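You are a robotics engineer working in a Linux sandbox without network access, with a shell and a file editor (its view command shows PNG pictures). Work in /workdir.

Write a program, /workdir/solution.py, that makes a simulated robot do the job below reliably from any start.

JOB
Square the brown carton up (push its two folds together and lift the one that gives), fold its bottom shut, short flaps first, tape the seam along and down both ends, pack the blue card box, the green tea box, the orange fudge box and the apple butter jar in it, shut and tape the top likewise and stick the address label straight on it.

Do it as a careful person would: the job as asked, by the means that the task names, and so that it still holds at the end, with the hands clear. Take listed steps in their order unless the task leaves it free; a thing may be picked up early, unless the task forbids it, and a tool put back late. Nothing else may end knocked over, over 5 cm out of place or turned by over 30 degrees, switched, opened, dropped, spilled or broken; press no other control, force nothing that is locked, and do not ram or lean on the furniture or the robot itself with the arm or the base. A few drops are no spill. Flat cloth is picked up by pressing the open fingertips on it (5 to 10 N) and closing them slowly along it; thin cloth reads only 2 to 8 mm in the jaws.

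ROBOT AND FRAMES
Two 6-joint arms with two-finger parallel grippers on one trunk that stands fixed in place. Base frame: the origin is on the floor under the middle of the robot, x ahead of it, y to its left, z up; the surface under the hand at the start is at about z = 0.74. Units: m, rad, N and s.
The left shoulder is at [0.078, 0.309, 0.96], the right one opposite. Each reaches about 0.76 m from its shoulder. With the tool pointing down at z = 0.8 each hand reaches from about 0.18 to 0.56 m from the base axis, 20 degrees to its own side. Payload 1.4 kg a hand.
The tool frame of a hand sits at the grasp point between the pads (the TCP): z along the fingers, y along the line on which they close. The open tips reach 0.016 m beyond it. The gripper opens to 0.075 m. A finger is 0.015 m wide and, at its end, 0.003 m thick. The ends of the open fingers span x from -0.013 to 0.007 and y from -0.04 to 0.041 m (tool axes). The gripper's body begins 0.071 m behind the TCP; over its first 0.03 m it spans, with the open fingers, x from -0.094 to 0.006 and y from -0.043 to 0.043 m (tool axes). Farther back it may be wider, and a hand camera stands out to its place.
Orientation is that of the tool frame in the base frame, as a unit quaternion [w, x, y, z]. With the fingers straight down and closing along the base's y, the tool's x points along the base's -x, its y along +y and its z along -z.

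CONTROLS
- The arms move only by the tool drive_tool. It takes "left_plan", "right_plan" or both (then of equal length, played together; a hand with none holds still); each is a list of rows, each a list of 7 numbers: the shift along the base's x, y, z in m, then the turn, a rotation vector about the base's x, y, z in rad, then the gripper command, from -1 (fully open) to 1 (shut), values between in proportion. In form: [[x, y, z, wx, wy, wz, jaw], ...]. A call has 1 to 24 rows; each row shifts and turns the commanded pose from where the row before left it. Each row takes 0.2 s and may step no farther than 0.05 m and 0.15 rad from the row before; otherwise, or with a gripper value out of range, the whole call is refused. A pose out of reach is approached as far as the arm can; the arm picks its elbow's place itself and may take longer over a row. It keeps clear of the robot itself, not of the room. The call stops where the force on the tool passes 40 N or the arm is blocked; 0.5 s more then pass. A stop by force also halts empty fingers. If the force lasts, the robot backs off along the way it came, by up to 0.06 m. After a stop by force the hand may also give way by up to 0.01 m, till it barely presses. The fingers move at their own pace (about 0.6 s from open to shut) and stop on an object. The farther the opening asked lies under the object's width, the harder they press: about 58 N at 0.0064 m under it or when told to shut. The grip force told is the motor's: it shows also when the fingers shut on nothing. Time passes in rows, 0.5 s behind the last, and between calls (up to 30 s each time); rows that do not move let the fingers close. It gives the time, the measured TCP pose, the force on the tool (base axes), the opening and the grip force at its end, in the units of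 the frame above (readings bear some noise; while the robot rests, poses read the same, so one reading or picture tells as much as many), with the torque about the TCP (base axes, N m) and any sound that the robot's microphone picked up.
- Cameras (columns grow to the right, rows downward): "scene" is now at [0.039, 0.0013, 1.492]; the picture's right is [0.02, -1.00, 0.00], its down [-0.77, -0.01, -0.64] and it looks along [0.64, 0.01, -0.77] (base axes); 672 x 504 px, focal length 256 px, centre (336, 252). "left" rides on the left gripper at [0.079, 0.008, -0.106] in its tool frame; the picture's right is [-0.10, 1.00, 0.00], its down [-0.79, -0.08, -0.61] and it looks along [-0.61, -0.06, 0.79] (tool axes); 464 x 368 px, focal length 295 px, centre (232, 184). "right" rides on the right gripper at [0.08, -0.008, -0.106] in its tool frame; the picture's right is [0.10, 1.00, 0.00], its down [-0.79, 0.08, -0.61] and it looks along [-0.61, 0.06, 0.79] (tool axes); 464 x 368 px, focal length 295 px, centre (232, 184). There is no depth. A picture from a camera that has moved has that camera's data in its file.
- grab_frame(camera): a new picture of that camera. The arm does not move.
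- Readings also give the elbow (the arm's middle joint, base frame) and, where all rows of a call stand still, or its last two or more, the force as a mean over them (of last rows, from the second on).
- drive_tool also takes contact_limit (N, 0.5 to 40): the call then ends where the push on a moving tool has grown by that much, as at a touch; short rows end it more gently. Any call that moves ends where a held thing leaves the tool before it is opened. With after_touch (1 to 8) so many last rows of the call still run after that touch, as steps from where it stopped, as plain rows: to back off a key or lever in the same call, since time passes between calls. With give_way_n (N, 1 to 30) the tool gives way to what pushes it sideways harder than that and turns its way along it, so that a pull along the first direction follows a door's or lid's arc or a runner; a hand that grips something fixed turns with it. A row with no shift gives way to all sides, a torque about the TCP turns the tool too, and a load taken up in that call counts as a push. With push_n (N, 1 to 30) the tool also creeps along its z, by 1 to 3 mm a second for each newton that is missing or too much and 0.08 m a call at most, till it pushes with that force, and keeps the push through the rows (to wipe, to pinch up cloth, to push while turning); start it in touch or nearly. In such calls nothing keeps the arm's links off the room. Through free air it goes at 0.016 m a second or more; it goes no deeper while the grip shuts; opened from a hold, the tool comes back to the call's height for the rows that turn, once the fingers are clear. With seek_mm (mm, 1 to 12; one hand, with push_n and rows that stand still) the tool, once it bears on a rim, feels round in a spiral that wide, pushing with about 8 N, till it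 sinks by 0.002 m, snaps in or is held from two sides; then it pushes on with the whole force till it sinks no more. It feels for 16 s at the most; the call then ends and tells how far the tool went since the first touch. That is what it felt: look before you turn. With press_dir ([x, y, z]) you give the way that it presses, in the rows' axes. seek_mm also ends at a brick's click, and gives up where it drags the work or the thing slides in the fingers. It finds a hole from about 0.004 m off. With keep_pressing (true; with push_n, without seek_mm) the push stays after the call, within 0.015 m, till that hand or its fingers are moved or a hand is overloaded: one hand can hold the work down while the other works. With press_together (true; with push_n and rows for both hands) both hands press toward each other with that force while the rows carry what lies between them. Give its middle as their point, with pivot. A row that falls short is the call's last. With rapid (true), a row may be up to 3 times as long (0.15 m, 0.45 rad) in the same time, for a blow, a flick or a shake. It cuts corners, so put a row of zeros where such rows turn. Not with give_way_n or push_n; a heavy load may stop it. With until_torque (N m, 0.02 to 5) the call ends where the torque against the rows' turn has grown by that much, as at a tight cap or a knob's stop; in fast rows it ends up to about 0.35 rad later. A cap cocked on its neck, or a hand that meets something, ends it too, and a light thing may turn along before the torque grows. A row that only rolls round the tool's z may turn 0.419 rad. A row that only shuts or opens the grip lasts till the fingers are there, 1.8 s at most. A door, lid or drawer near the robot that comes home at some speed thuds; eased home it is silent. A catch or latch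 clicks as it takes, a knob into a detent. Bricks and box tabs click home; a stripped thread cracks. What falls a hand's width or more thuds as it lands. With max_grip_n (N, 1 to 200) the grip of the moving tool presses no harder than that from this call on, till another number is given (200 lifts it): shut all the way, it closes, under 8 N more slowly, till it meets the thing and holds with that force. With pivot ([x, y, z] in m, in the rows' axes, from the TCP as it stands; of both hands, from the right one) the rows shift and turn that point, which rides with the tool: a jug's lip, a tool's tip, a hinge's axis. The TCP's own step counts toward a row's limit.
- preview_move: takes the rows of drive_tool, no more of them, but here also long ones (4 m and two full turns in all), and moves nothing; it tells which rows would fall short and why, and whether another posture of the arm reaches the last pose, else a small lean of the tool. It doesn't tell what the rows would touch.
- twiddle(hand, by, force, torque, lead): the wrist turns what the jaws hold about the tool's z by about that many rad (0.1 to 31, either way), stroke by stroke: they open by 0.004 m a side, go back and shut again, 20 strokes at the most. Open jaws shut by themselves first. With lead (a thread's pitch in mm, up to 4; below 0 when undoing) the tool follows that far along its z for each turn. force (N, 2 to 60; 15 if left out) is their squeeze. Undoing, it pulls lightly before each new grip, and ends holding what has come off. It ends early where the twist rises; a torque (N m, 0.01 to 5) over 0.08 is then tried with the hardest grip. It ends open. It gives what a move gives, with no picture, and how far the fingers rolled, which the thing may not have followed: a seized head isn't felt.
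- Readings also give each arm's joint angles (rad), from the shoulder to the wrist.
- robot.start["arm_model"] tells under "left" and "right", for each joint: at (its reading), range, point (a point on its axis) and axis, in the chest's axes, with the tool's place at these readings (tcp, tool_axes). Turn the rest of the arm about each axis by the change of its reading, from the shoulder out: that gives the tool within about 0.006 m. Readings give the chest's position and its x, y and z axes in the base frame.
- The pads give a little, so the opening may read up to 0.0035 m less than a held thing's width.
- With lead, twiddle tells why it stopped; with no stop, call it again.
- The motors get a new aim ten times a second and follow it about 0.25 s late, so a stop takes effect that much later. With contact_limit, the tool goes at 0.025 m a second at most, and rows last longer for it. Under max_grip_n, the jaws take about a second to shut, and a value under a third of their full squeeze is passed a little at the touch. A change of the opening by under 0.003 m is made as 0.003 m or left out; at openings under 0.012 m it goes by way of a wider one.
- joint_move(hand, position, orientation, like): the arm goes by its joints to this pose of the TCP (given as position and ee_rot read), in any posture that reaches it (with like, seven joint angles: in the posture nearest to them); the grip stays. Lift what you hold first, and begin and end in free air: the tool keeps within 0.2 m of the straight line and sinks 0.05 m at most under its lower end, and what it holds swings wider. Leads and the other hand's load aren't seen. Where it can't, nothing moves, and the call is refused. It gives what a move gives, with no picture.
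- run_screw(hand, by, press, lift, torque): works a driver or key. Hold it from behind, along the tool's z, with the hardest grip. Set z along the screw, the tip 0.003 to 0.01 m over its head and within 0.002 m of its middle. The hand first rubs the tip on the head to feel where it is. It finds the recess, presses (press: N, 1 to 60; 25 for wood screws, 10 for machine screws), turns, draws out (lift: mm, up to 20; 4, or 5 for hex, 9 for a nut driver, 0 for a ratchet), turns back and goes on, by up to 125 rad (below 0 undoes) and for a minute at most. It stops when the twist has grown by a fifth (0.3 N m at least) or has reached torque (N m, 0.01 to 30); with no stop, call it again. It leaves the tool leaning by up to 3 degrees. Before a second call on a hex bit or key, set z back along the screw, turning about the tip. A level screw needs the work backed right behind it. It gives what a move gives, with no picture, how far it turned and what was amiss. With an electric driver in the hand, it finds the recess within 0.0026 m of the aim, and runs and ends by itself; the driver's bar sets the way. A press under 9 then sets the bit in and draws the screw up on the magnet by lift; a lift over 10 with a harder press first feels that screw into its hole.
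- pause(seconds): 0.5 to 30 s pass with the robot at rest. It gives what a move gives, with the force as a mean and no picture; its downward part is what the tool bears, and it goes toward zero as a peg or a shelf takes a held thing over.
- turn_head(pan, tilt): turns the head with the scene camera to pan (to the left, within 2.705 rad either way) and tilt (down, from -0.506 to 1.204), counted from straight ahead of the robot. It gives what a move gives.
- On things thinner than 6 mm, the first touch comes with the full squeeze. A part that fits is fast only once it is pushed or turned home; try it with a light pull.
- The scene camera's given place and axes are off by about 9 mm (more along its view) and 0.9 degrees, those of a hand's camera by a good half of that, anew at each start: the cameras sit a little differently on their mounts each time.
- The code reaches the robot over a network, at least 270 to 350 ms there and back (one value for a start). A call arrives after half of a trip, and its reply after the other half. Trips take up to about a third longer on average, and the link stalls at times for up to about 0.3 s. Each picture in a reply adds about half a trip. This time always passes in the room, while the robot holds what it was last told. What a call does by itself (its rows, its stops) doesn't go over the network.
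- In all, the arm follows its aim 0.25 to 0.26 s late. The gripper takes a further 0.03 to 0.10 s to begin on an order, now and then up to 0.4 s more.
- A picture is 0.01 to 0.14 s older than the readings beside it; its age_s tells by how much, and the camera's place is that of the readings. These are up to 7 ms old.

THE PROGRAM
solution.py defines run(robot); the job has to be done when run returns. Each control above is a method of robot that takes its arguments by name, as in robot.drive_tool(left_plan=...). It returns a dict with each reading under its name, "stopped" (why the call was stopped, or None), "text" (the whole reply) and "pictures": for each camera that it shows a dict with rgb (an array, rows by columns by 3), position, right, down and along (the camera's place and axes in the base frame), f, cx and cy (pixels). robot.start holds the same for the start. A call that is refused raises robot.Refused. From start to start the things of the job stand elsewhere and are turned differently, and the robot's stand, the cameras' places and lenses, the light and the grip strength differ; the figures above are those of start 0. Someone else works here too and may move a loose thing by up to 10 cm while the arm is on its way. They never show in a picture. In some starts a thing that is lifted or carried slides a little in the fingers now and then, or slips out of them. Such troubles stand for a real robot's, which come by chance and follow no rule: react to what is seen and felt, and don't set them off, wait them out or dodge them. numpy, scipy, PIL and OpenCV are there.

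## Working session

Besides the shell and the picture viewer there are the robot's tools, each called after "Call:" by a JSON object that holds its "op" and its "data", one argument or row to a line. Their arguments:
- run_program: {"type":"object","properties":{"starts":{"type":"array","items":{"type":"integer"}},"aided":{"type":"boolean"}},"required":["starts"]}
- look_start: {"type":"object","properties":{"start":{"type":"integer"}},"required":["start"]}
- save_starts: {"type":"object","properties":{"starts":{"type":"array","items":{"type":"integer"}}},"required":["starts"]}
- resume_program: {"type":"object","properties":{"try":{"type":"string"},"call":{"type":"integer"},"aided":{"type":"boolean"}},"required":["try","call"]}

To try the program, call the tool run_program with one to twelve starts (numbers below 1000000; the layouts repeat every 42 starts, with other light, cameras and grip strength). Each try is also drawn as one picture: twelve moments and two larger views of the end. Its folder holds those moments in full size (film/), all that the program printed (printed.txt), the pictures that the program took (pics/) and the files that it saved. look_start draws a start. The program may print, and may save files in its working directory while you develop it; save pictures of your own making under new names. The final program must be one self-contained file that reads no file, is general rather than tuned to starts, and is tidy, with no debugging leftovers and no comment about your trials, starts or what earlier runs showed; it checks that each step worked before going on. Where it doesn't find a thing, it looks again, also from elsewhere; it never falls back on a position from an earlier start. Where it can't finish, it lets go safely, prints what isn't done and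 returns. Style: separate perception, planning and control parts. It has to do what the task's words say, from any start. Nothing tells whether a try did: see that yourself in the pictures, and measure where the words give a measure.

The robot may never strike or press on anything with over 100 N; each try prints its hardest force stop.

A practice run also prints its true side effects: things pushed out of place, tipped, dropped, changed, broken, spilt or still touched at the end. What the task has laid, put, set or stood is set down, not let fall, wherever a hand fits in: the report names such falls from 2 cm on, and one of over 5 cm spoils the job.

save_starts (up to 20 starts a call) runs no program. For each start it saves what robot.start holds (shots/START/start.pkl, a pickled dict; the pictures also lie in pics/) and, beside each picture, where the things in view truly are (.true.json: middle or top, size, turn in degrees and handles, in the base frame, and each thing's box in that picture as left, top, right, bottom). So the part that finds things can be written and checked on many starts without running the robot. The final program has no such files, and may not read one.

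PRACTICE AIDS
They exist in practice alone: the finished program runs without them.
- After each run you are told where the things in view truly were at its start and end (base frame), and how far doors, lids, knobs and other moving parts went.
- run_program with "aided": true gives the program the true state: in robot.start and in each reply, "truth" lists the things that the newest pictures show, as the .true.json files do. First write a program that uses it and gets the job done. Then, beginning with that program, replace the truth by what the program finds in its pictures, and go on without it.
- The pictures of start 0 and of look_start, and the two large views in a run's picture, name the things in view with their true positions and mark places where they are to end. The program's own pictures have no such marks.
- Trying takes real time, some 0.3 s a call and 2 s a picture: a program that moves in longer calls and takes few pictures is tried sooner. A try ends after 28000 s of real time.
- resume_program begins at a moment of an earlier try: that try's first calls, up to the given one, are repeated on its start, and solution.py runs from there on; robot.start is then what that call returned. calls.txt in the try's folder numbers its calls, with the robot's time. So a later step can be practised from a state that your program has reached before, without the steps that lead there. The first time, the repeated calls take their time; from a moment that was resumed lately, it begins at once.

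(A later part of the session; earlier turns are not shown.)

```bash
cd /workdir && sed -i "s/if n in T: samp/if n in T and 'box' in T[n]: samp/" cs.py && python cs.py; cat lay.py; cat sc.py hm.py; cat dry.py; python -c "import numba" ; which gcc g++ cc
```

```text
tableRGB 46 [138.1  133.   114.45] [177.5 172.5 152.5] [222.9  212.3  200.05]
blue card box 46 [-0.49 -0.64  0.36] [-0.31 -0.53  0.43] [-0.16 -0.34  0.51]
green tea box 46 [-0.52  0.28  0.35] [-0.38  0.44  0.42] [-0.21  0.51  0.55]
orange fudge box 43 [0.54 0.46 0.4 ] [0.6  0.77 0.5 ] [0.65 0.92 0.65]
apple butter jar 45 [0.15 0.34 0.37] [0.18 0.61 0.46] [0.21 0.66 0.54]
address label 43 [-0.03 -0.06  0.94] [-0.01 -0.04  1.26] [-0.   -0.03  1.46]
brown carton left bottom flap 46 [0.19 0.26 0.53] [0.2  0.28 0.6 ] [0.21 0.3  0.68]
brown carton back bottom flap 46 [0.19 0.27 0.53] [0.2  0.29 0.6 ] [0.22 0.3  0.65]
floor 46 [-0.02 -0.03  0.45] [0.25 0.23 0.6 ] [0.35 0.37 1.33]
table sd 46 [0.01 0.02 0.05] [0.02 0.03 0.1 ] [0.03 0.04 0.2 ]
import json,glob,numpy as np,cv2
S=300; W,H=330,250; im=np.full((H*7,W*6,3),255,np.uint8)
for n in range(42):
    T={t['name']:t for f in glob.glob(f'shots/{n}/pics/*.true.json') for t in json.load(open(f))['things']}
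    ox,oy=W*(n%6),H*(n//6)
    P=lambda x,y:(int(ox+(0.38-y)*S),int(oy+(0.9-x)*S))
    def rect(c,sz,yaw,col,f=1):
        a=np.radians(yaw);u=np.array([np.cos(a),np.sin(a)]);v=np.array([-u[1],u[0]])
        pts=np.array([P(*(np.array(c[:2])+u*i*sz[0]/2+v*j*sz[1]/2)) for i,j in((1,1),(1,-1),(-1,-1),(-1,1))])
        cv2.fillPoly(im,[pts],col) if f else cv2.polylines(im,[pts],True,col)
    rect((.1,-.1),(.12,.9),0,(200,200,200))
    for k,col in(('blue card box',(255,0,0)),('green tea box',(0,160,0)),('orange fudge box',(0,120,255)),('apple butter jar',(0,200,200)),('label feeder',(60,60,60)),('leaflet',(200,160,160)),('red tape gun',(0,0,255))):
        if k in T: rect(T[k]['centre'],T[k]['size'],T[k]['yaw'],col)
    I=T['brown carton inside']; a=np.radians(I['yaw']);u=np.array([np.cos(a),np.sin(a)]);v=np.array([-u[1],u[0]])
    rect(np.array(I['top'][:2])+v*.045+u*.08,(.38,.262),I['yaw'],(80,120,160))
    rect((.40,-.2),(.262,.38),0,(0,0,0),0)
    cv2.putText(im,str(n),(ox+3,oy+14),0,.5,0); cv2.rectangle(im,(ox,oy),(ox+W,oy+H),0)
cv2.imwrite('v/a.png',cv2.resize(im,None,fx=.75,fy=.75,interpolation=cv2.INTER_AREA))
import sys,cv2,glob,numpy as np
# sc.py RUN n x0 y0 x1 y1 scale cols : last n scene pics cropped
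d=sorted(glob.glob('runs/%s_*'%sys.argv[1]))[-1]; n,x0,y0,x1,y1=map(int,sys.argv[2:7]); s=float(sys.argv[7]); c=int(sys.argv[8])
ims=[cv2.resize(cv2.imread(f)[y0:y1,x0:x1],None,fx=s,fy=s,interpolation=cv2.INTER_CUBIC) for f in sorted(glob.glob(d+'/pics/*scene.png'))[-n:]]
while len(ims)%c: ims.append(ims[0]*0)
cv2.imwrite('v/a.png',np.vstack([np.hstack(ims[i:i+c]) for i in range(0,len(ims),c)]))
import sys,cv2,numpy as np,glob
# hm.py rundir_prefix cols scale [indices...]: montage of the program's pics (hand pics turned 180)
d=sorted(glob.glob('runs/%s_*'%sys.argv[1]))[-1]; c=int(sys.argv[2]); s=float(sys.argv[3])
fs=[f for f in sorted(glob.glob(d+'/pics/*.png')) if '/000_' not in f]
if len(sys.argv)>4:
    a=sys.argv[4:]
    fs=[fs[int(i)] for i in a] if a[0] not in('scene','left','right') else [f for f in fs if a[0] in f][slice(*[int(x) for x in a[1:]]) if len(a)>1 else slice(None)]
ims=[]
for f in fs:
    im=cv2.imread(f)
    im=im[90:458,130:594] if 'scene' in f else im[::-1,::-1]
    im=cv2.resize(im,None,fx=s,fy=s,interpolation=cv2.INTER_AREA if s<1 else cv2.INTER_CUBIC)
    cv2.putText(im,f.split('/')[-1][:-4],(3,14),0,0.45,(0,255,255),1); ims.append(im)
while len(ims)%c: ims.append(np.zeros_like(ims[0]))
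cv2.imwrite('v/a.png',np.vstack([np.hstack(ims[i:i+c]) for i in range(0,len(ims),c)]))
import sys,pickle,json,glob,runpy,io,contextlib
from lib import *
class Mock:
    def __init__(s,n):
        s.n=0; s.start=pickle.load(open(glob.glob(f'/workdir/runs/{n}_*/log.pkl')[0],'rb'))[int(sys.argv[2]) if len(sys.argv)>2 else -1]
        s.start['pictures']={k:None for k in('scene','left','right')}
        s.q={h:np.array(s.start[h+'_joint angles'])[J] for h in ARM}
        s.c={h:ARM[h].fk(s.q[h]) for h in ARM}; s.g={h:s.start[h+'_finger_gap'] for h in ARM}; s.t=0
    def rep(s):
        r={'stopped':None,'text':'','time':s.t,'pictures':s.start['pictures'],'truth':s.start['truth']}
        for h in ARM:
            p,R=ARM[h].fk(s.q[h]); q=np.zeros(7); q[J]=s.q[h]
            r.update({h+'_position':p,h+'_ee_rot':R2q(R),h+'_joint angles':q,h+'_force':[0,0,0],h+'_finger_gap':s.g[h],h+'_wrist_torque':[0,0,0]})
        return r
    def drive_tool(s,left_plan=None,right_plan=None,**k):
        s.n+=1; w={}
        for i in range(len(left_plan or right_plan)):
            s.t+=.2
            for h,pl in((L,left_plan),(Rr,right_plan)):
                if not pl: continue
                p,R=s.c[h]; s.c[h]=p,R=p+pl[i][:3],rotv(pl[i][3:6])@R; s.g[h]=.0375*(1-pl[i][6])
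                s.q[h],e=ARM[h].ik(p,R,s.q[h])
                if e>.002: w[h+' ik']=(np.round(p,3),np.round(s.q[h],2),round(e,3))
                c=plat_clear(arm_balls(h,s.q[h],s.g[h]))
                if c<.012: w[h+' platform']=(np.round(p,3),round(c,3))
            B=[arm_balls(h,s.q[h],s.g[h]) for h in ARM]
            if 'GR' in G:
                p,R=ARM[Rr].fk(s.q[Rr]); gb=np.array([(0,0,0,.028),(-.05,.02,0,.03),(-.117,.056,0,.062)]+[(u,.0325,0,.02) for u in(-.19,-.23,-.28)])
                B[1]=np.vstack([B[1],np.c_[p+(gb[:,:3]-G['GP'])@G['GR']@R.T,gb[:,3]]])
            d=ball_dist(*B)
            if d<.012: w['arms']=round(d,3)
        if w:
            f=sys._getframe()
            while f.f_code.co_name!='run': f=f.f_back
            print('call',s.n,open('/workdir/solution.py').read().split('\n')[f.f_lineno-1].strip()[:70],w,file=sys.stderr)
        return s.rep()
    def __getattr__(s,n): return lambda **k:s.rep()
import os; os.chdir('/tmp')
with contextlib.redirect_stdout(io.StringIO()):
    m=Mock(sys.argv[1]); G=runpy.run_path('/workdir/solution.py'); m.c.update({h:(np.array(v[0]),np.array(v[1])) for h,v in G['RESUME'].items()}); G['run'](m)
print('dry ok',m.n,'calls',round(m.t),'s')Traceback (most recent call last):
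  File "<string>", line 1, in <module>
    import numba
ModuleNotFoundError: No module named 'numba'
which: no gcc in (/usr/local/sbin:/usr/local/bin:/usr/sbin:/usr/bin:/sbin:/bin)
which: no g++ in (/usr/local/sbin:/usr/local/bin:/usr/sbin:/usr/bin:/sbin:/bin)
which: no cc in (/usr/local/sbin:/usr/local/bin:/usr/sbin:/usr/bin:/sbin:/bin)
```

View /workdir/start0/pics/000_scene.png

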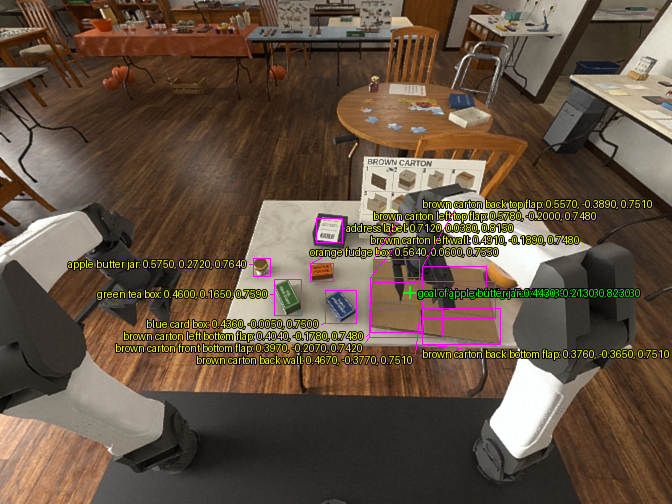

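```bash
cd /workdir && python lay.py && cat runs/053_start19/calls.txt | tail -5 && ls -la --time-style=full-iso runs/049_start19 runs/051_start19 | head -30; python - <<'E'
import pickle
s=pickle.load(open('shots/3/start.pkl','rb'))
print({k:(v if k not in('pictures','text','arm_model') else '..') for k,v in s.items()})
print({k:(v if k!='rgb' else v.shape) for k,v in s['pictures']['scene'].items()})
print(s['arm_model'].keys(), s['arm_model']['left'])
E
```

```text
275 491.6 s drive_tool
276 492.0 s grab_frame
277 494.0 s drive_tool
278 494.4 s grab_frame
279 494.8 s grab_frame
runs/049_start19:
total 8512
drwxr-xr-x  4 agent agent    4096 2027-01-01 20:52:09.654127838 +0000 .
drwxr-xr-x 52 agent agent    4096 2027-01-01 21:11:51.638177692 +0000 ..
-rw-r--r--  1 agent agent  177129 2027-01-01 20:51:31.404687481 +0000 calls.pkl
-rw-r--r--  1 agent agent    4140 1970-01-01 00:00:00.000000000 +0000 calls.txt
drwxr-xr-x  2 agent agent    4096 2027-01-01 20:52:09.646127837 +0000 film
-rw-r--r--  1 agent agent 1337045 1970-01-01 00:00:00.000000000 +0000 film.png
-rw-r--r--  1 agent agent 7141370 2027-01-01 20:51:31.394295714 +0000 log.pkl
drwxr-xr-x  2 agent agent    4096 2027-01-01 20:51:31.365761013 +0000 pics
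-rw-r--r--  1 agent agent    1809 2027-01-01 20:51:31.406126224 +0000 printed.txt
-rw-r--r--  1 agent agent   24395 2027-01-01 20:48:42.937156614 +0000 solution.py

runs/051_start19:
total 8524
drwxr-xr-x  4 agent agent    4096 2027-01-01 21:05:19.790161164 +0000 .
drwxr-xr-x 52 agent agent    4096 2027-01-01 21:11:51.638177692 +0000 ..
-rw-r--r--  1 agent agent   50109 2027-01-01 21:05:04.704417988 +0000 calls.pkl
-rw-r--r--  1 agent agent    4945 1970-01-01 00:00:00.000000000 +0000 calls.txt
drwxr-xr-x  2 agent agent    4096 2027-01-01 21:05:19.782161164 +0000 film
-rw-r--r--  1 agent agent 1468143 1970-01-01 00:00:00.000000000 +0000 film.png
-rw-r--r--  1 agent agent 7144184 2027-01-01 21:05:04.698160528 +0000 log.pkl
drwxr-xr-x  2 agent agent    4096 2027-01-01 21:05:04.682160527 +0000 pics
-rw-r--r--  1 agent agent    1940 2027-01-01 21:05:04.704417988 +0000 printed.txt
-rw-r--r--  1 agent agent   25537 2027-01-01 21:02:50.946154886 +0000 solution.py
{'stopped': None, 'text': '..', 'time': 0.0, 'left_position': [0.3138, 0.1105, 0.958], 'left_ee_rot': [-0.003, 0.001, 1.0, -0.001], 'left_force': [0.2, 0.5, -0.4], 'left_wrist_torque': [0.0, 0.0, -0.03], 'left_finger_gap': 0.075, 'left_finger_force': 0.0, 'left_joint angles': [0.565, 0.316, 0.0, 1.548, 1.283, 1.567, 0.564], 'left_elbow': [0.1459, 0.2449, 1.2109], 'right_position': [0.3003, -0.1444, 0.9958], 'right_ee_rot': [-0.005, 0.002, 1.0, -0.003], 'right_force': [-0.4, -0.4, 0.0], 'right_wrist_torque': [0.0, -0.01, 0.02], 'right_finger_gap': 0.075, 'right_finger_force': 0.1, 'right_joint angles': [0.501, 0.209, 0.0, 1.531, 1.412, 1.569, 0.503], 'right_elbow': [0.1259, -0.2641, 1.2181], 'chest position': [-0.0, 0.0001, 0.9599], 'chest axes': [[1.0, 0.0, 0.0], [0.0, 1.0, 0.0], [0.0, 0.0, 1.0]], 'head pan, tilt': [0.0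, 1.031], 'pictures': '..', 'arm_model': '..'}
{'position': array([0.0282, 0.    , 1.4797]), 'right': array([ 4.e-04, -1.e+00,  0.e+00]), 'down': array([-8.578e-01, -3.000e-04, -5.140e-01]), 'along': array([ 5.140e-01,  2.000e-04, -8.578e-01]), 'f': 296.7, 'cx': 336.0, 'cy': 252.0, 'age_s': 0.032, 'rgb': (504, 672, 3)}
dict_keys(['left', 'right']) {'at': [0.56531, 0.31521, 0.0, 1.54741, 1.28247, 1.56713, 0.56304], 'range': [[-2.58309, 3.01942], [-1.53589, 2.05949], [0.0, 0.0], [0.03491, 3.05433], [-1.53589, 1.53589], [0.03491, 3.10669], [-2.05949, 2.05949]], 'point': [[0.06, 0.3, -0.0409], [0.0769, 0.2893, 0.0], [0.0769, 0.2893, 0.0], [0.146, 0.2454, 0.251], [0.3587, 0.1105, 0.2379], [0.3919, 0.0895, 0.1638], [0.3583, 0.1106, 0.1286]], 'axis': [[0.0, 0.0, -1.0], [0.5357, 0.8444, 0.0], [0.0, 0.0, 0.0], [0.5357, 0.8444, 0.0], [0.5357, 0.8444, 0.0], [0.8444, -0.5357, -0.0035], [0.0049, 0.0012, 1.0]], 'slides': [False, False, False, False, False, False, False], 'tcp': [0.3137, 0.1105, -0.0021], 'tool_axes': [[-1.0, 0.0024, 0.0049], [0.0024, 1.0, -0.0012], [-0.0049, -0.0012, -1.0]]}
```

View /workdir/v/a.png

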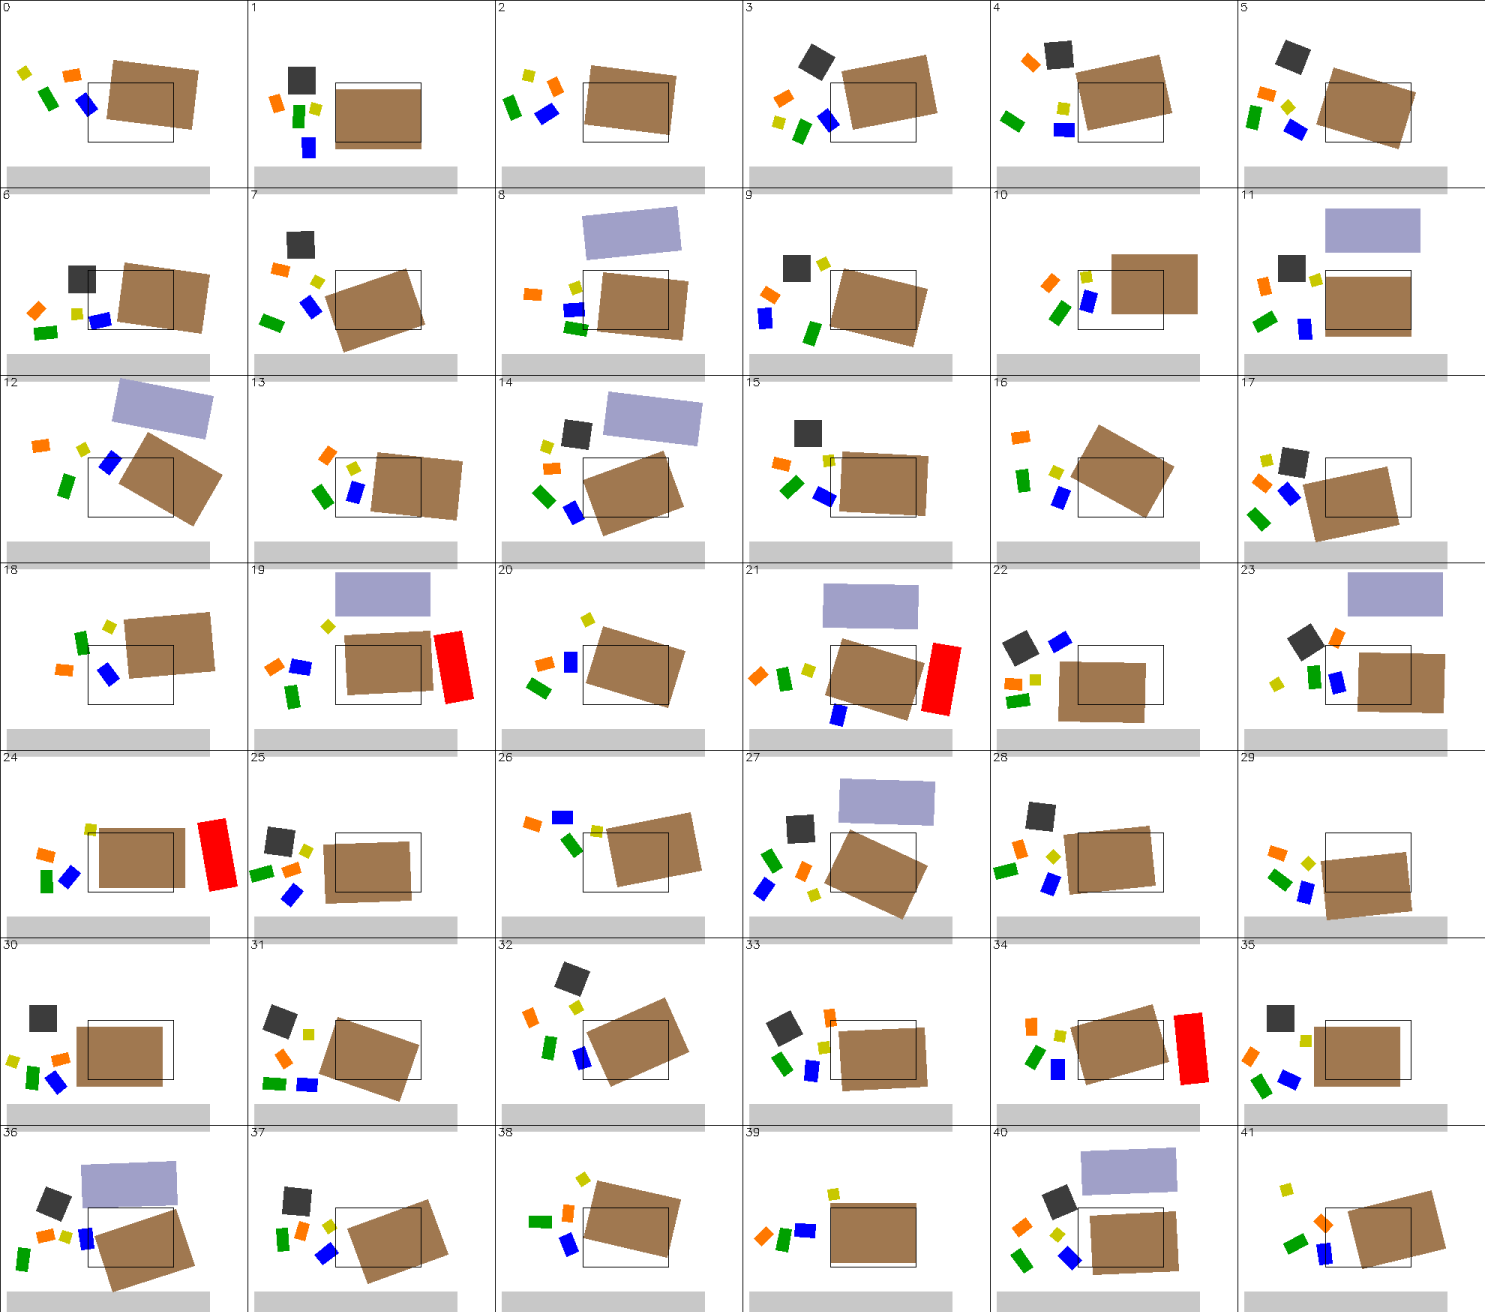

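```bash
cd /workdir && grep -h STOP runs/*/printed.txt | cut -c1-260 | sed 's/[0-9.]\+/#/g' | sort | uniq -c | sort -rn | head -12; python - <<'E'
import pickle,glob
r=pickle.load(open('runs/051_start19/log.pkl','rb'))[-1]
print([k for k in r]); 
c=pickle.load(open('runs/051_start19/calls.pkl','rb')); print(c[-1][1].keys())
import json,numpy as np
for n in range(42):
    T={t['name']:t for f in glob.glob(f'shots/{n}/pics/*.true.json') for t in json.load(open(f))['things']}
    if 'red tape gun' in T or 'leaflet' in T: print(n,[(T[k]['centre'],T[k]['yaw'],T[k]['size']) for k in('red tape gun','leaflet') if k in T])
E
```

```text
      7   STOP left hand out of reach, approached as far as the arm can: row # (row #: joint # at its end (# is at the shoulder); short by # m and # rad)
      6   STOP right hand out of reach, approached as far as the arm can: row # (row #: joint # at its end (# is at the shoulder); short by # m and # rad)
      2   STOP stopped in row # (left hand): the force on the tool passed its limit at # N (the readings are from after the stop); the commanded pose is now the mea
      1   STOP stopped in row # (right hand): the force on the tool changed by as much as was asked; the commanded pose now lies on the row's line, as far along as the tool got
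      1   STOP stopped in row # (left hand): the force on the tool passed its limit at # N (the readings are from after the stop); the commanded pose is now the measured one
      1   STOP stopped in row # (left hand): the force on the tool changed by as much as was asked; the commanded pose now lies on the row's line, as far along as the tool got
      1   STOP right hand out of reach, approached as far as the arm can: row # (row #: joint #, # at its end (# is at the shoulder); short by # m and # rad)
      1   STOP left hand out of reach, approached as far as the arm can: row # (row #: the arm would meet the other arm; short by # m and # rad)
      1   STOP left hand out of reach, approached as far as the arm can: row # (row #: the arm can't take that pose from this posture; short by # m and # rad)
['stopped', 'text', 'time', 'left_position', 'left_ee_rot', 'left_force', 'left_wrist_torque', 'left_finger_gap', 'left_finger_force', 'left_joint angles', 'left_elbow', 'right_position', 'right_ee_rot', 'right_force', 'right_wrist_torque', 'right_finger_gap', 'right_finger_force', 'right_joint angles', 'right_elbow', "right joints allow a turn about the tool's z of", 'chest position', 'chest axes', 'head pan, tilt', 'truth', 'pictures', 'arm_model', 'taken', "left joints allow a turn about the tool's z of"]
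dict_keys(['stopped', 'time', 'left_position', 'left_ee_rot', 'left_force', 'left_wrist_torque', 'left_finger_gap', 'left_finger_force', 'left_joint angles', 'left_elbow', 'right_position', 'right_ee_rot', 'right_force', 'right_wrist_torque', 'right_finger_gap', 'right_finger_force', 'right_joint angles', 'right_elbow', "left joints allow a turn about the tool's z of", "right joints allow a turn about the tool's z of", 'chest position', 'chest axes', 'head pan, tilt', 'truth'])
8 [([0.696, -0.228, 0.873], -84.0, [0.42, 0.193, 0.265])]
11 [([0.709, -0.22, 0.873], -90.0, [0.42, 0.193, 0.265])]
12 [([0.749, -0.343, 0.873], -101.0, [0.42, 0.193, 0.265])]
14 [([0.705, -0.323, 0.873], -97.0, [0.42, 0.193, 0.265])]
19 [([0.434, -0.536, 0.769], 10.0, [0.307, 0.125, 0.058]), ([0.759, -0.22, 0.873], -90.0, [0.42, 0.193, 0.265])]
21 [([0.381, -0.504, 0.769], -10.0, [0.307, 0.125, 0.058]), ([0.706, -0.19, 0.873], -91.0, [0.42, 0.193, 0.265])]
23 [([0.759, -0.32, 0.873], -90.0, [0.42, 0.193, 0.265])]
24 [([0.434, -0.586, 0.769], 10.0, [0.307, 0.125, 0.058])]
27 [([0.668, -0.263, 0.873], -92.0, [0.42, 0.193, 0.265])]
34 [([0.405, -0.515, 0.769], 6.0, [0.307, 0.125, 0.058])]
36 [([0.634, -0.194, 0.873], -88.0, [0.42, 0.193, 0.265])]
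40 [([0.693, -0.239, 0.873], -88.0, [0.42, 0.193, 0.265])]
```

```bash
mkdir -p /workdir/src /workdir/old && cd /workdir && mv aik.py dev.py e.py e_pin.py fl.py fr.py gs.py kin.py ls.py tab.py tl.py dry.py mk.sh old/ 
cat > src/10_geometry.py <<'E'
"""Erect a flat carton, tape its bottom, pack four goods, tape its top and label it.

Parts: geometry, robot model, things, perception, planning, control, the job.
Units are m, N and s; joint angles are in rad and all other angles in degrees.
A carton's frame has x pointing away from the robot, y along the seam to the left, z up.
"""
import itertools
from dataclasses import dataclass, field, replace

import cv2
import numpy as np
from scipy.optimize import least_squares
from scipy.spatial.transform import Rotation


class Setback(Exception):
    """A step did not go as it should; it may be tried again."""


# ======================================================================================
# Geometry
# ======================================================================================

def V(*values):
    return np.array(values, float)


UP = V(0, 0, 1)
NIL = V(0, 0, 0)
TABLE_Z = 0.74


def axis_turn(axis, degrees):
    """Rotation matrices about a base axis, one for each angle given."""
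    angle = np.radians(degrees)
    i, j = (axis + 1) % 3, (axis + 2) % 3
    turn = np.zeros(np.shape(angle) + (3, 3))
    turn[..., axis, axis] = 1
    turn[..., i, i] = turn[..., j, j] = np.cos(angle)
    turn[..., j, i], turn[..., i, j] = np.sin(angle), -np.sin(angle)
    return turn


def Rx(degrees):
    return axis_turn(0, degrees)


def Ry(degrees):
    return axis_turn(1, degrees)


def Rz(degrees):
    return axis_turn(2, degrees)


def turn_of(vector):
    return Rotation.from_rotvec(vector).as_matrix()


def turn_between(first, second):
    """Rotation vector, in base axes, that takes the first orientation to the second."""
    return Rotation.from_matrix(second @ np.swapaxes(first, -1, -2)).as_rotvec()


def turned(turn, vector):
    return np.einsum('...ij,...j->...i', turn, vector)


def vectors(x, y, z):
    return np.stack(np.broadcast_arrays(x, y, z), -1).astype(float)


def length(vector):
    return np.linalg.norm(vector, axis=-1)


def sind(degrees):
    return np.sin(np.radians(degrees))


def cosd(degrees):
    return np.cos(np.radians(degrees))


def heading(vector):
    return np.degrees(np.arctan2(vector[..., 1], vector[..., 0]))


def wrapped(degrees, period=360):
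    return (degrees + period / 2) % period - period / 2


@dataclass
class Frame:
    origin: np.ndarray
    axes: np.ndarray

    @staticmethod
    def level(x, y, yaw, z=TABLE_Z):
        return Frame(V(x, y, z), Rz(yaw))

    def at(self, x, y, z):
        return self.place(vectors(x, y, z))

    def along(self, x, y, z):
        return vectors(x, y, z) @ self.axes.T

    def place(self, points):
        return self.origin + points @ self.axes.T

    def local(self, points):
        return (points - self.origin) @ self.axes

    def child(self, offset, turn=np.eye(3)):
        return Frame(self.place(offset), self.axes @ turn)

    def box(self, low, high):
        return Box(self.place(np.add(low, high) / 2), self.axes, np.abs(np.subtract(high, low)) / 2)


BASE = Frame(NIL, np.eye(3))
CORNERS = np.array(list(itertools.product((-1, 1), repeat=3)), float)


@dataclass
class Box(Frame):
    half: np.ndarray

    def corners(self):
        return self.place(CORNERS * self.half)

    def distance(self, points):
        """Signed distance of points from the box."""
        beyond = np.abs(self.local(points)) - self.half
        x, y, z = np.moveaxis(beyond, -1, 0)
        depth = np.maximum(np.maximum(x, y), z)
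        outside = np.maximum(beyond, 0)
        return np.sqrt(np.einsum('...i,...i', outside, outside)) + np.minimum(depth, 0)

    def balls(self, spacing=0.05):
        """Balls (x, y, z, radius) that roughly fill the box."""
        radius = max(self.half.min(), 0.012)
        reach = np.maximum(self.half - 0.7 * radius, 0)
        lines = [np.linspace(-r, r, int(np.ceil(2 * r / spacing)) + 1) if r > 0.3 * radius else [0]
                 for r in reach]
        centres = self.place(np.array(list(itertools.product(*lines)), float))
        return np.c_[centres, np.full(len(centres), radius)]


E
cat > src/20_robot.py <<'E'
# ======================================================================================
# Robot model
# ======================================================================================

DOWN = np.diag([-1.0, 1.0, -1.0])       # fingers down, closing along y, camera toward the robot
TIP = V(0, 0, 0.016)                    # fingertips in the tool frame
OPEN = 0.075
PLATFORM = BASE.box((-0.3, -0.45, 0.6), (0.16, 0.45, 0.893))
TRUNK = BASE.box((-0.1, -0.07, 0.8), (0.07, 0.07, 1.6))

# Balls round one half of a hand: x, y, z, radius and the share of the opening added to y.
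HALF_HAND = np.array(
    [(0, .001, .013, .004, .5), (-.002, .003, -.003, .007, .5), (-.004, .005, -.022, .01, .5),
     (-.005, .009, -.042, .012, .5), (-.028, .008, -.048, .012, .5), (-.006, .011, -.06, .013, .5),
     (-.035, .011, -.062, .012, .5), (-.062, .011, -.066, .01, .5)]
    + [ball for x in (-.009, -.044, -.079)
       for ball in ((x, .03, -.086, .017, 0), (x, .016, -.08, .012, .5))])
HAND = np.vstack([np.stack([HALF_HAND, HALF_HAND * (1, -1, 1, 1, -1)], 1).reshape(-1, 5),
                  [(-.044, 0, -.115, .032, 0), (-.044, 0, -.15, .032, 0), (.085, 0, -.11, .022, 0),
                   (.045, 0, -.115, .009, 0), (.015, 0, -.115, .009, 0)]])
FINGER_BALLS = 8                        # the first balls of HAND cover the ends of the fingers


class Arm:
    """Kinematics and bulk of one arm; every method also takes stacks of poses."""

    LOW = V(-2.583, -1.536, 0.035, -1.536, 0.035, -2.059)
    HIGH = V(3.019, 2.059, 3.054, 1.536, 3.107, 2.059)
    STIFFNESS = V(80, 80, 80, 10, 10, 10)
    UPPER, FORE, CRANK, LINK = 0.264, np.hypot(0.245, 0.06), np.arctan2(0.06, 0.245), 0.074
    WRIST_TO_TCP = V(0.0439, 0, 0.1663)
    PARKED = V(-1.5, -0.2, 1.75, 0.9, np.pi / 2, 0)

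    def __init__(self, name, side):
        self.name, self.side = name, side
        self.root = V(0.06, 0.3 * side, 0.96)

    def chain(self, joints):
        """TCP, tool axes, and a point on and the direction of each joint's axis."""
        swing, lift, bend, nod, sway, roll = np.moveaxis(joints, -1, 0)[..., None]
        out = turned(Rz(np.degrees(-self.side * swing[..., 0])), V(1, 0, 0))
        across = np.cross(UP, out)
        shoulder = self.root + 0.02 * out
        elbow = shoulder + self.UPPER * (np.sin(lift) * out + np.cos(lift) * UP)
        fore = lift + bend - self.CRANK
        knuckle = elbow + self.FORE * (np.sin(fore) * out + np.cos(fore) * UP)
        pitch = lift + bend + nod - np.pi / 2
        link, top = np.cos(pitch) * out - np.sin(pitch) * UP, np.sin(pitch) * out + np.cos(pitch) * UP
        wrist = knuckle + self.LINK * link
        z = np.sin(sway) * link - self.side * np.cos(sway) * across
        x = -np.cos(roll) * top - self.side * np.sin(roll) * np.cross(top, z)
        turn = np.stack([x, np.cross(z, x), z], -1)
        points = np.stack([self.root + 0 * out, shoulder, elbow, knuckle, wrist, wrist], -2)
        axes = np.stack([-self.side * UP + 0 * out, across, across, across,
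                         self.side * top, -self.side * z], -2)
        return wrist + turn @ self.WRIST_TO_TCP, turn, points, axes

    def solve(self, tcp, turn):
        """Joint angles for a pose, and their margin from the limits (below 0: out of reach)."""
        wrist = tcp - turn @ self.WRIST_TO_TCP - self.root
        swing = np.arctan2(wrist[..., 1], wrist[..., 0])
        out = vectors(np.cos(swing), np.sin(swing), 0)
        x, z = turn[..., 0], turn[..., 2]
        sway = np.arcsin(np.clip((z * np.cross(UP, out)).sum(-1), -1, 1))
        pitch = np.arctan2(-z[..., 2], (z * out).sum(-1))
        far = length(wrist[..., :2]) - 0.02 - self.LINK * np.cos(pitch)
        high = wrist[..., 2] + self.LINK * np.sin(pitch)
        span = np.hypot(far, high)
        cosine = (span ** 2 - self.UPPER ** 2 - self.FORE ** 2) / (2 * self.UPPER * self.FORE)
        bend = np.arccos(np.clip(cosine, -1, 1))
        lift = np.arctan2(far, high) - np.arctan2(self.FORE * np.sin(bend),
                                                  self.UPPER + self.FORE * np.cos(bend))
        top = out * np.sin(pitch)[..., None] + UP * np.cos(pitch)[..., None]
        roll = np.arctan2((x * np.cross(top, z)).sum(-1), -(x * top).sum(-1))
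        joints = np.stack([-self.side * swing, lift, bend + self.CRANK,
                           pitch - lift - bend - self.CRANK + np.pi / 2,
                           np.pi / 2 + self.side * sway, -self.side * roll], -1)
        margin = np.minimum(joints - self.LOW, self.HIGH - joints).min(-1)
        margin = np.minimum(margin, (self.UPPER + self.FORE - 0.004 - span) * 10)
        return joints, np.minimum(margin, (length(wrist[..., :2]) - 0.08) * 5)

    def jacobian(self, joints, spot):
        """Shift of a spot on the tool for each joint (6 by 3)."""
        tcp, turn, points, axes = self.chain(joints)
        return np.cross(axes, (tcp + turn @ spot)[..., None, :] - points)

    def balls(self, joints, gap=0.0, held=None):
        """Centres and radii of balls round the hand, what it holds and the arm, in this order."""
        tcp, turn, points, axes = self.chain(joints)
        carried = HAND[:, :4] + np.outer(HAND[:, 4], V(0, gap, 0, 0))
        if held is not None:
            carried = np.vstack([carried, held])
        _, shoulder, elbow, knuckle, wrist, _ = np.moveaxis(points, -2, 0)
        bow = np.cross(knuckle - elbow, axes[..., 2, :]) * 0.055 / self.FORE
        links = [wrist, (wrist + knuckle) / 2, knuckle, elbow]
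        links += [elbow + (knuckle - elbow) * t + bow * (1 - t) for t in (0.15, 0.35, 0.55, 0.75)]
        links += [shoulder + (elbow - shoulder) * t for t in (0.5, 0.75)]
        centres = tcp[..., None, :] + carried[:, :3] @ np.swapaxes(turn, -1, -2)
        return (np.concatenate([centres, np.stack(links, -2)], -2),
                np.r_[carried[:, 3], 0.035, 0.035, 0.04, 0.05, [0.04] * 6])


LEFT, RIGHT = ARMS = Arm('left', 1), Arm('right', -1)


def other(arm):
    return RIGHT if arm is LEFT else LEFT


E
cat > /tmp/t.py <<'E'
import sys; sys.path.insert(0,'/workdir')
exec(open('/workdir/src/10_geometry.py').read()+open('/workdir/src/20_robot.py').read())
import lib
rng=np.random.default_rng(0)
for a in ARMS:
    q=rng.uniform(Arm.LOW*.5+.3,Arm.HIGH*.6,(5,6)); p,R,P,A=a.chain(q)
    for i in range(5):
        p2,R2,P2,A2=lib.ARM[a.name].fk(q[i],True); print(np.abs(p2-p[i]).max().round(4),np.abs(R2-R[i]).max().round(4),np.abs(A2-A[i]).max().round(4),end=' | ')
    q2,m=a.solve(p,R); print(np.abs(q2-q).max(1).round(4),m.round(2)); print(a.chain(Arm.PARKED)[0], a.balls(q,.02)[0].shape,a.balls(q[0],.02)[0].shape, a.balls(Arm.PARKED)[0].round(2)[[0,30,33,35,36]])
E
python /tmp/t.py
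```

```text
0.0 0.0 0.0 | 0.0 0.0 0.0 | 0.0 0.0 0.0 | 0.0 0.0 0.0 | 0.0 0.0 0.0 | [0. 0. 0. 0. 0.] [-0.17  0.47  0.31 -0.03  0.64]
[0.0834 0.6299 1.0707] (5, 43, 3) (43, 3) [[0.08 0.64 1.06]
 [0.07 0.49 1.1 ]
 [0.08 0.56 1.23]
 [0.07 0.51 1.28]
 [0.06 0.27 1.22]]
0.0 0.0 0.0 | 0.0 0.0 0.0 | 0.0 0.0 0.0 | 0.0 0.0 0.0 | 0.0 0.0 0.0 | [0. 0. 0. 0. 0.] [0.01 1.01 0.25 0.97 0.33]
[ 0.0834 -0.6299  1.0707] (5, 43, 3) (43, 3) [[ 0.08 -0.64  1.06]
 [ 0.07 -0.49  1.1 ]
 [ 0.08 -0.56  1.23]
 [ 0.07 -0.51  1.28]
 [ 0.06 -0.27  1.22]]
```

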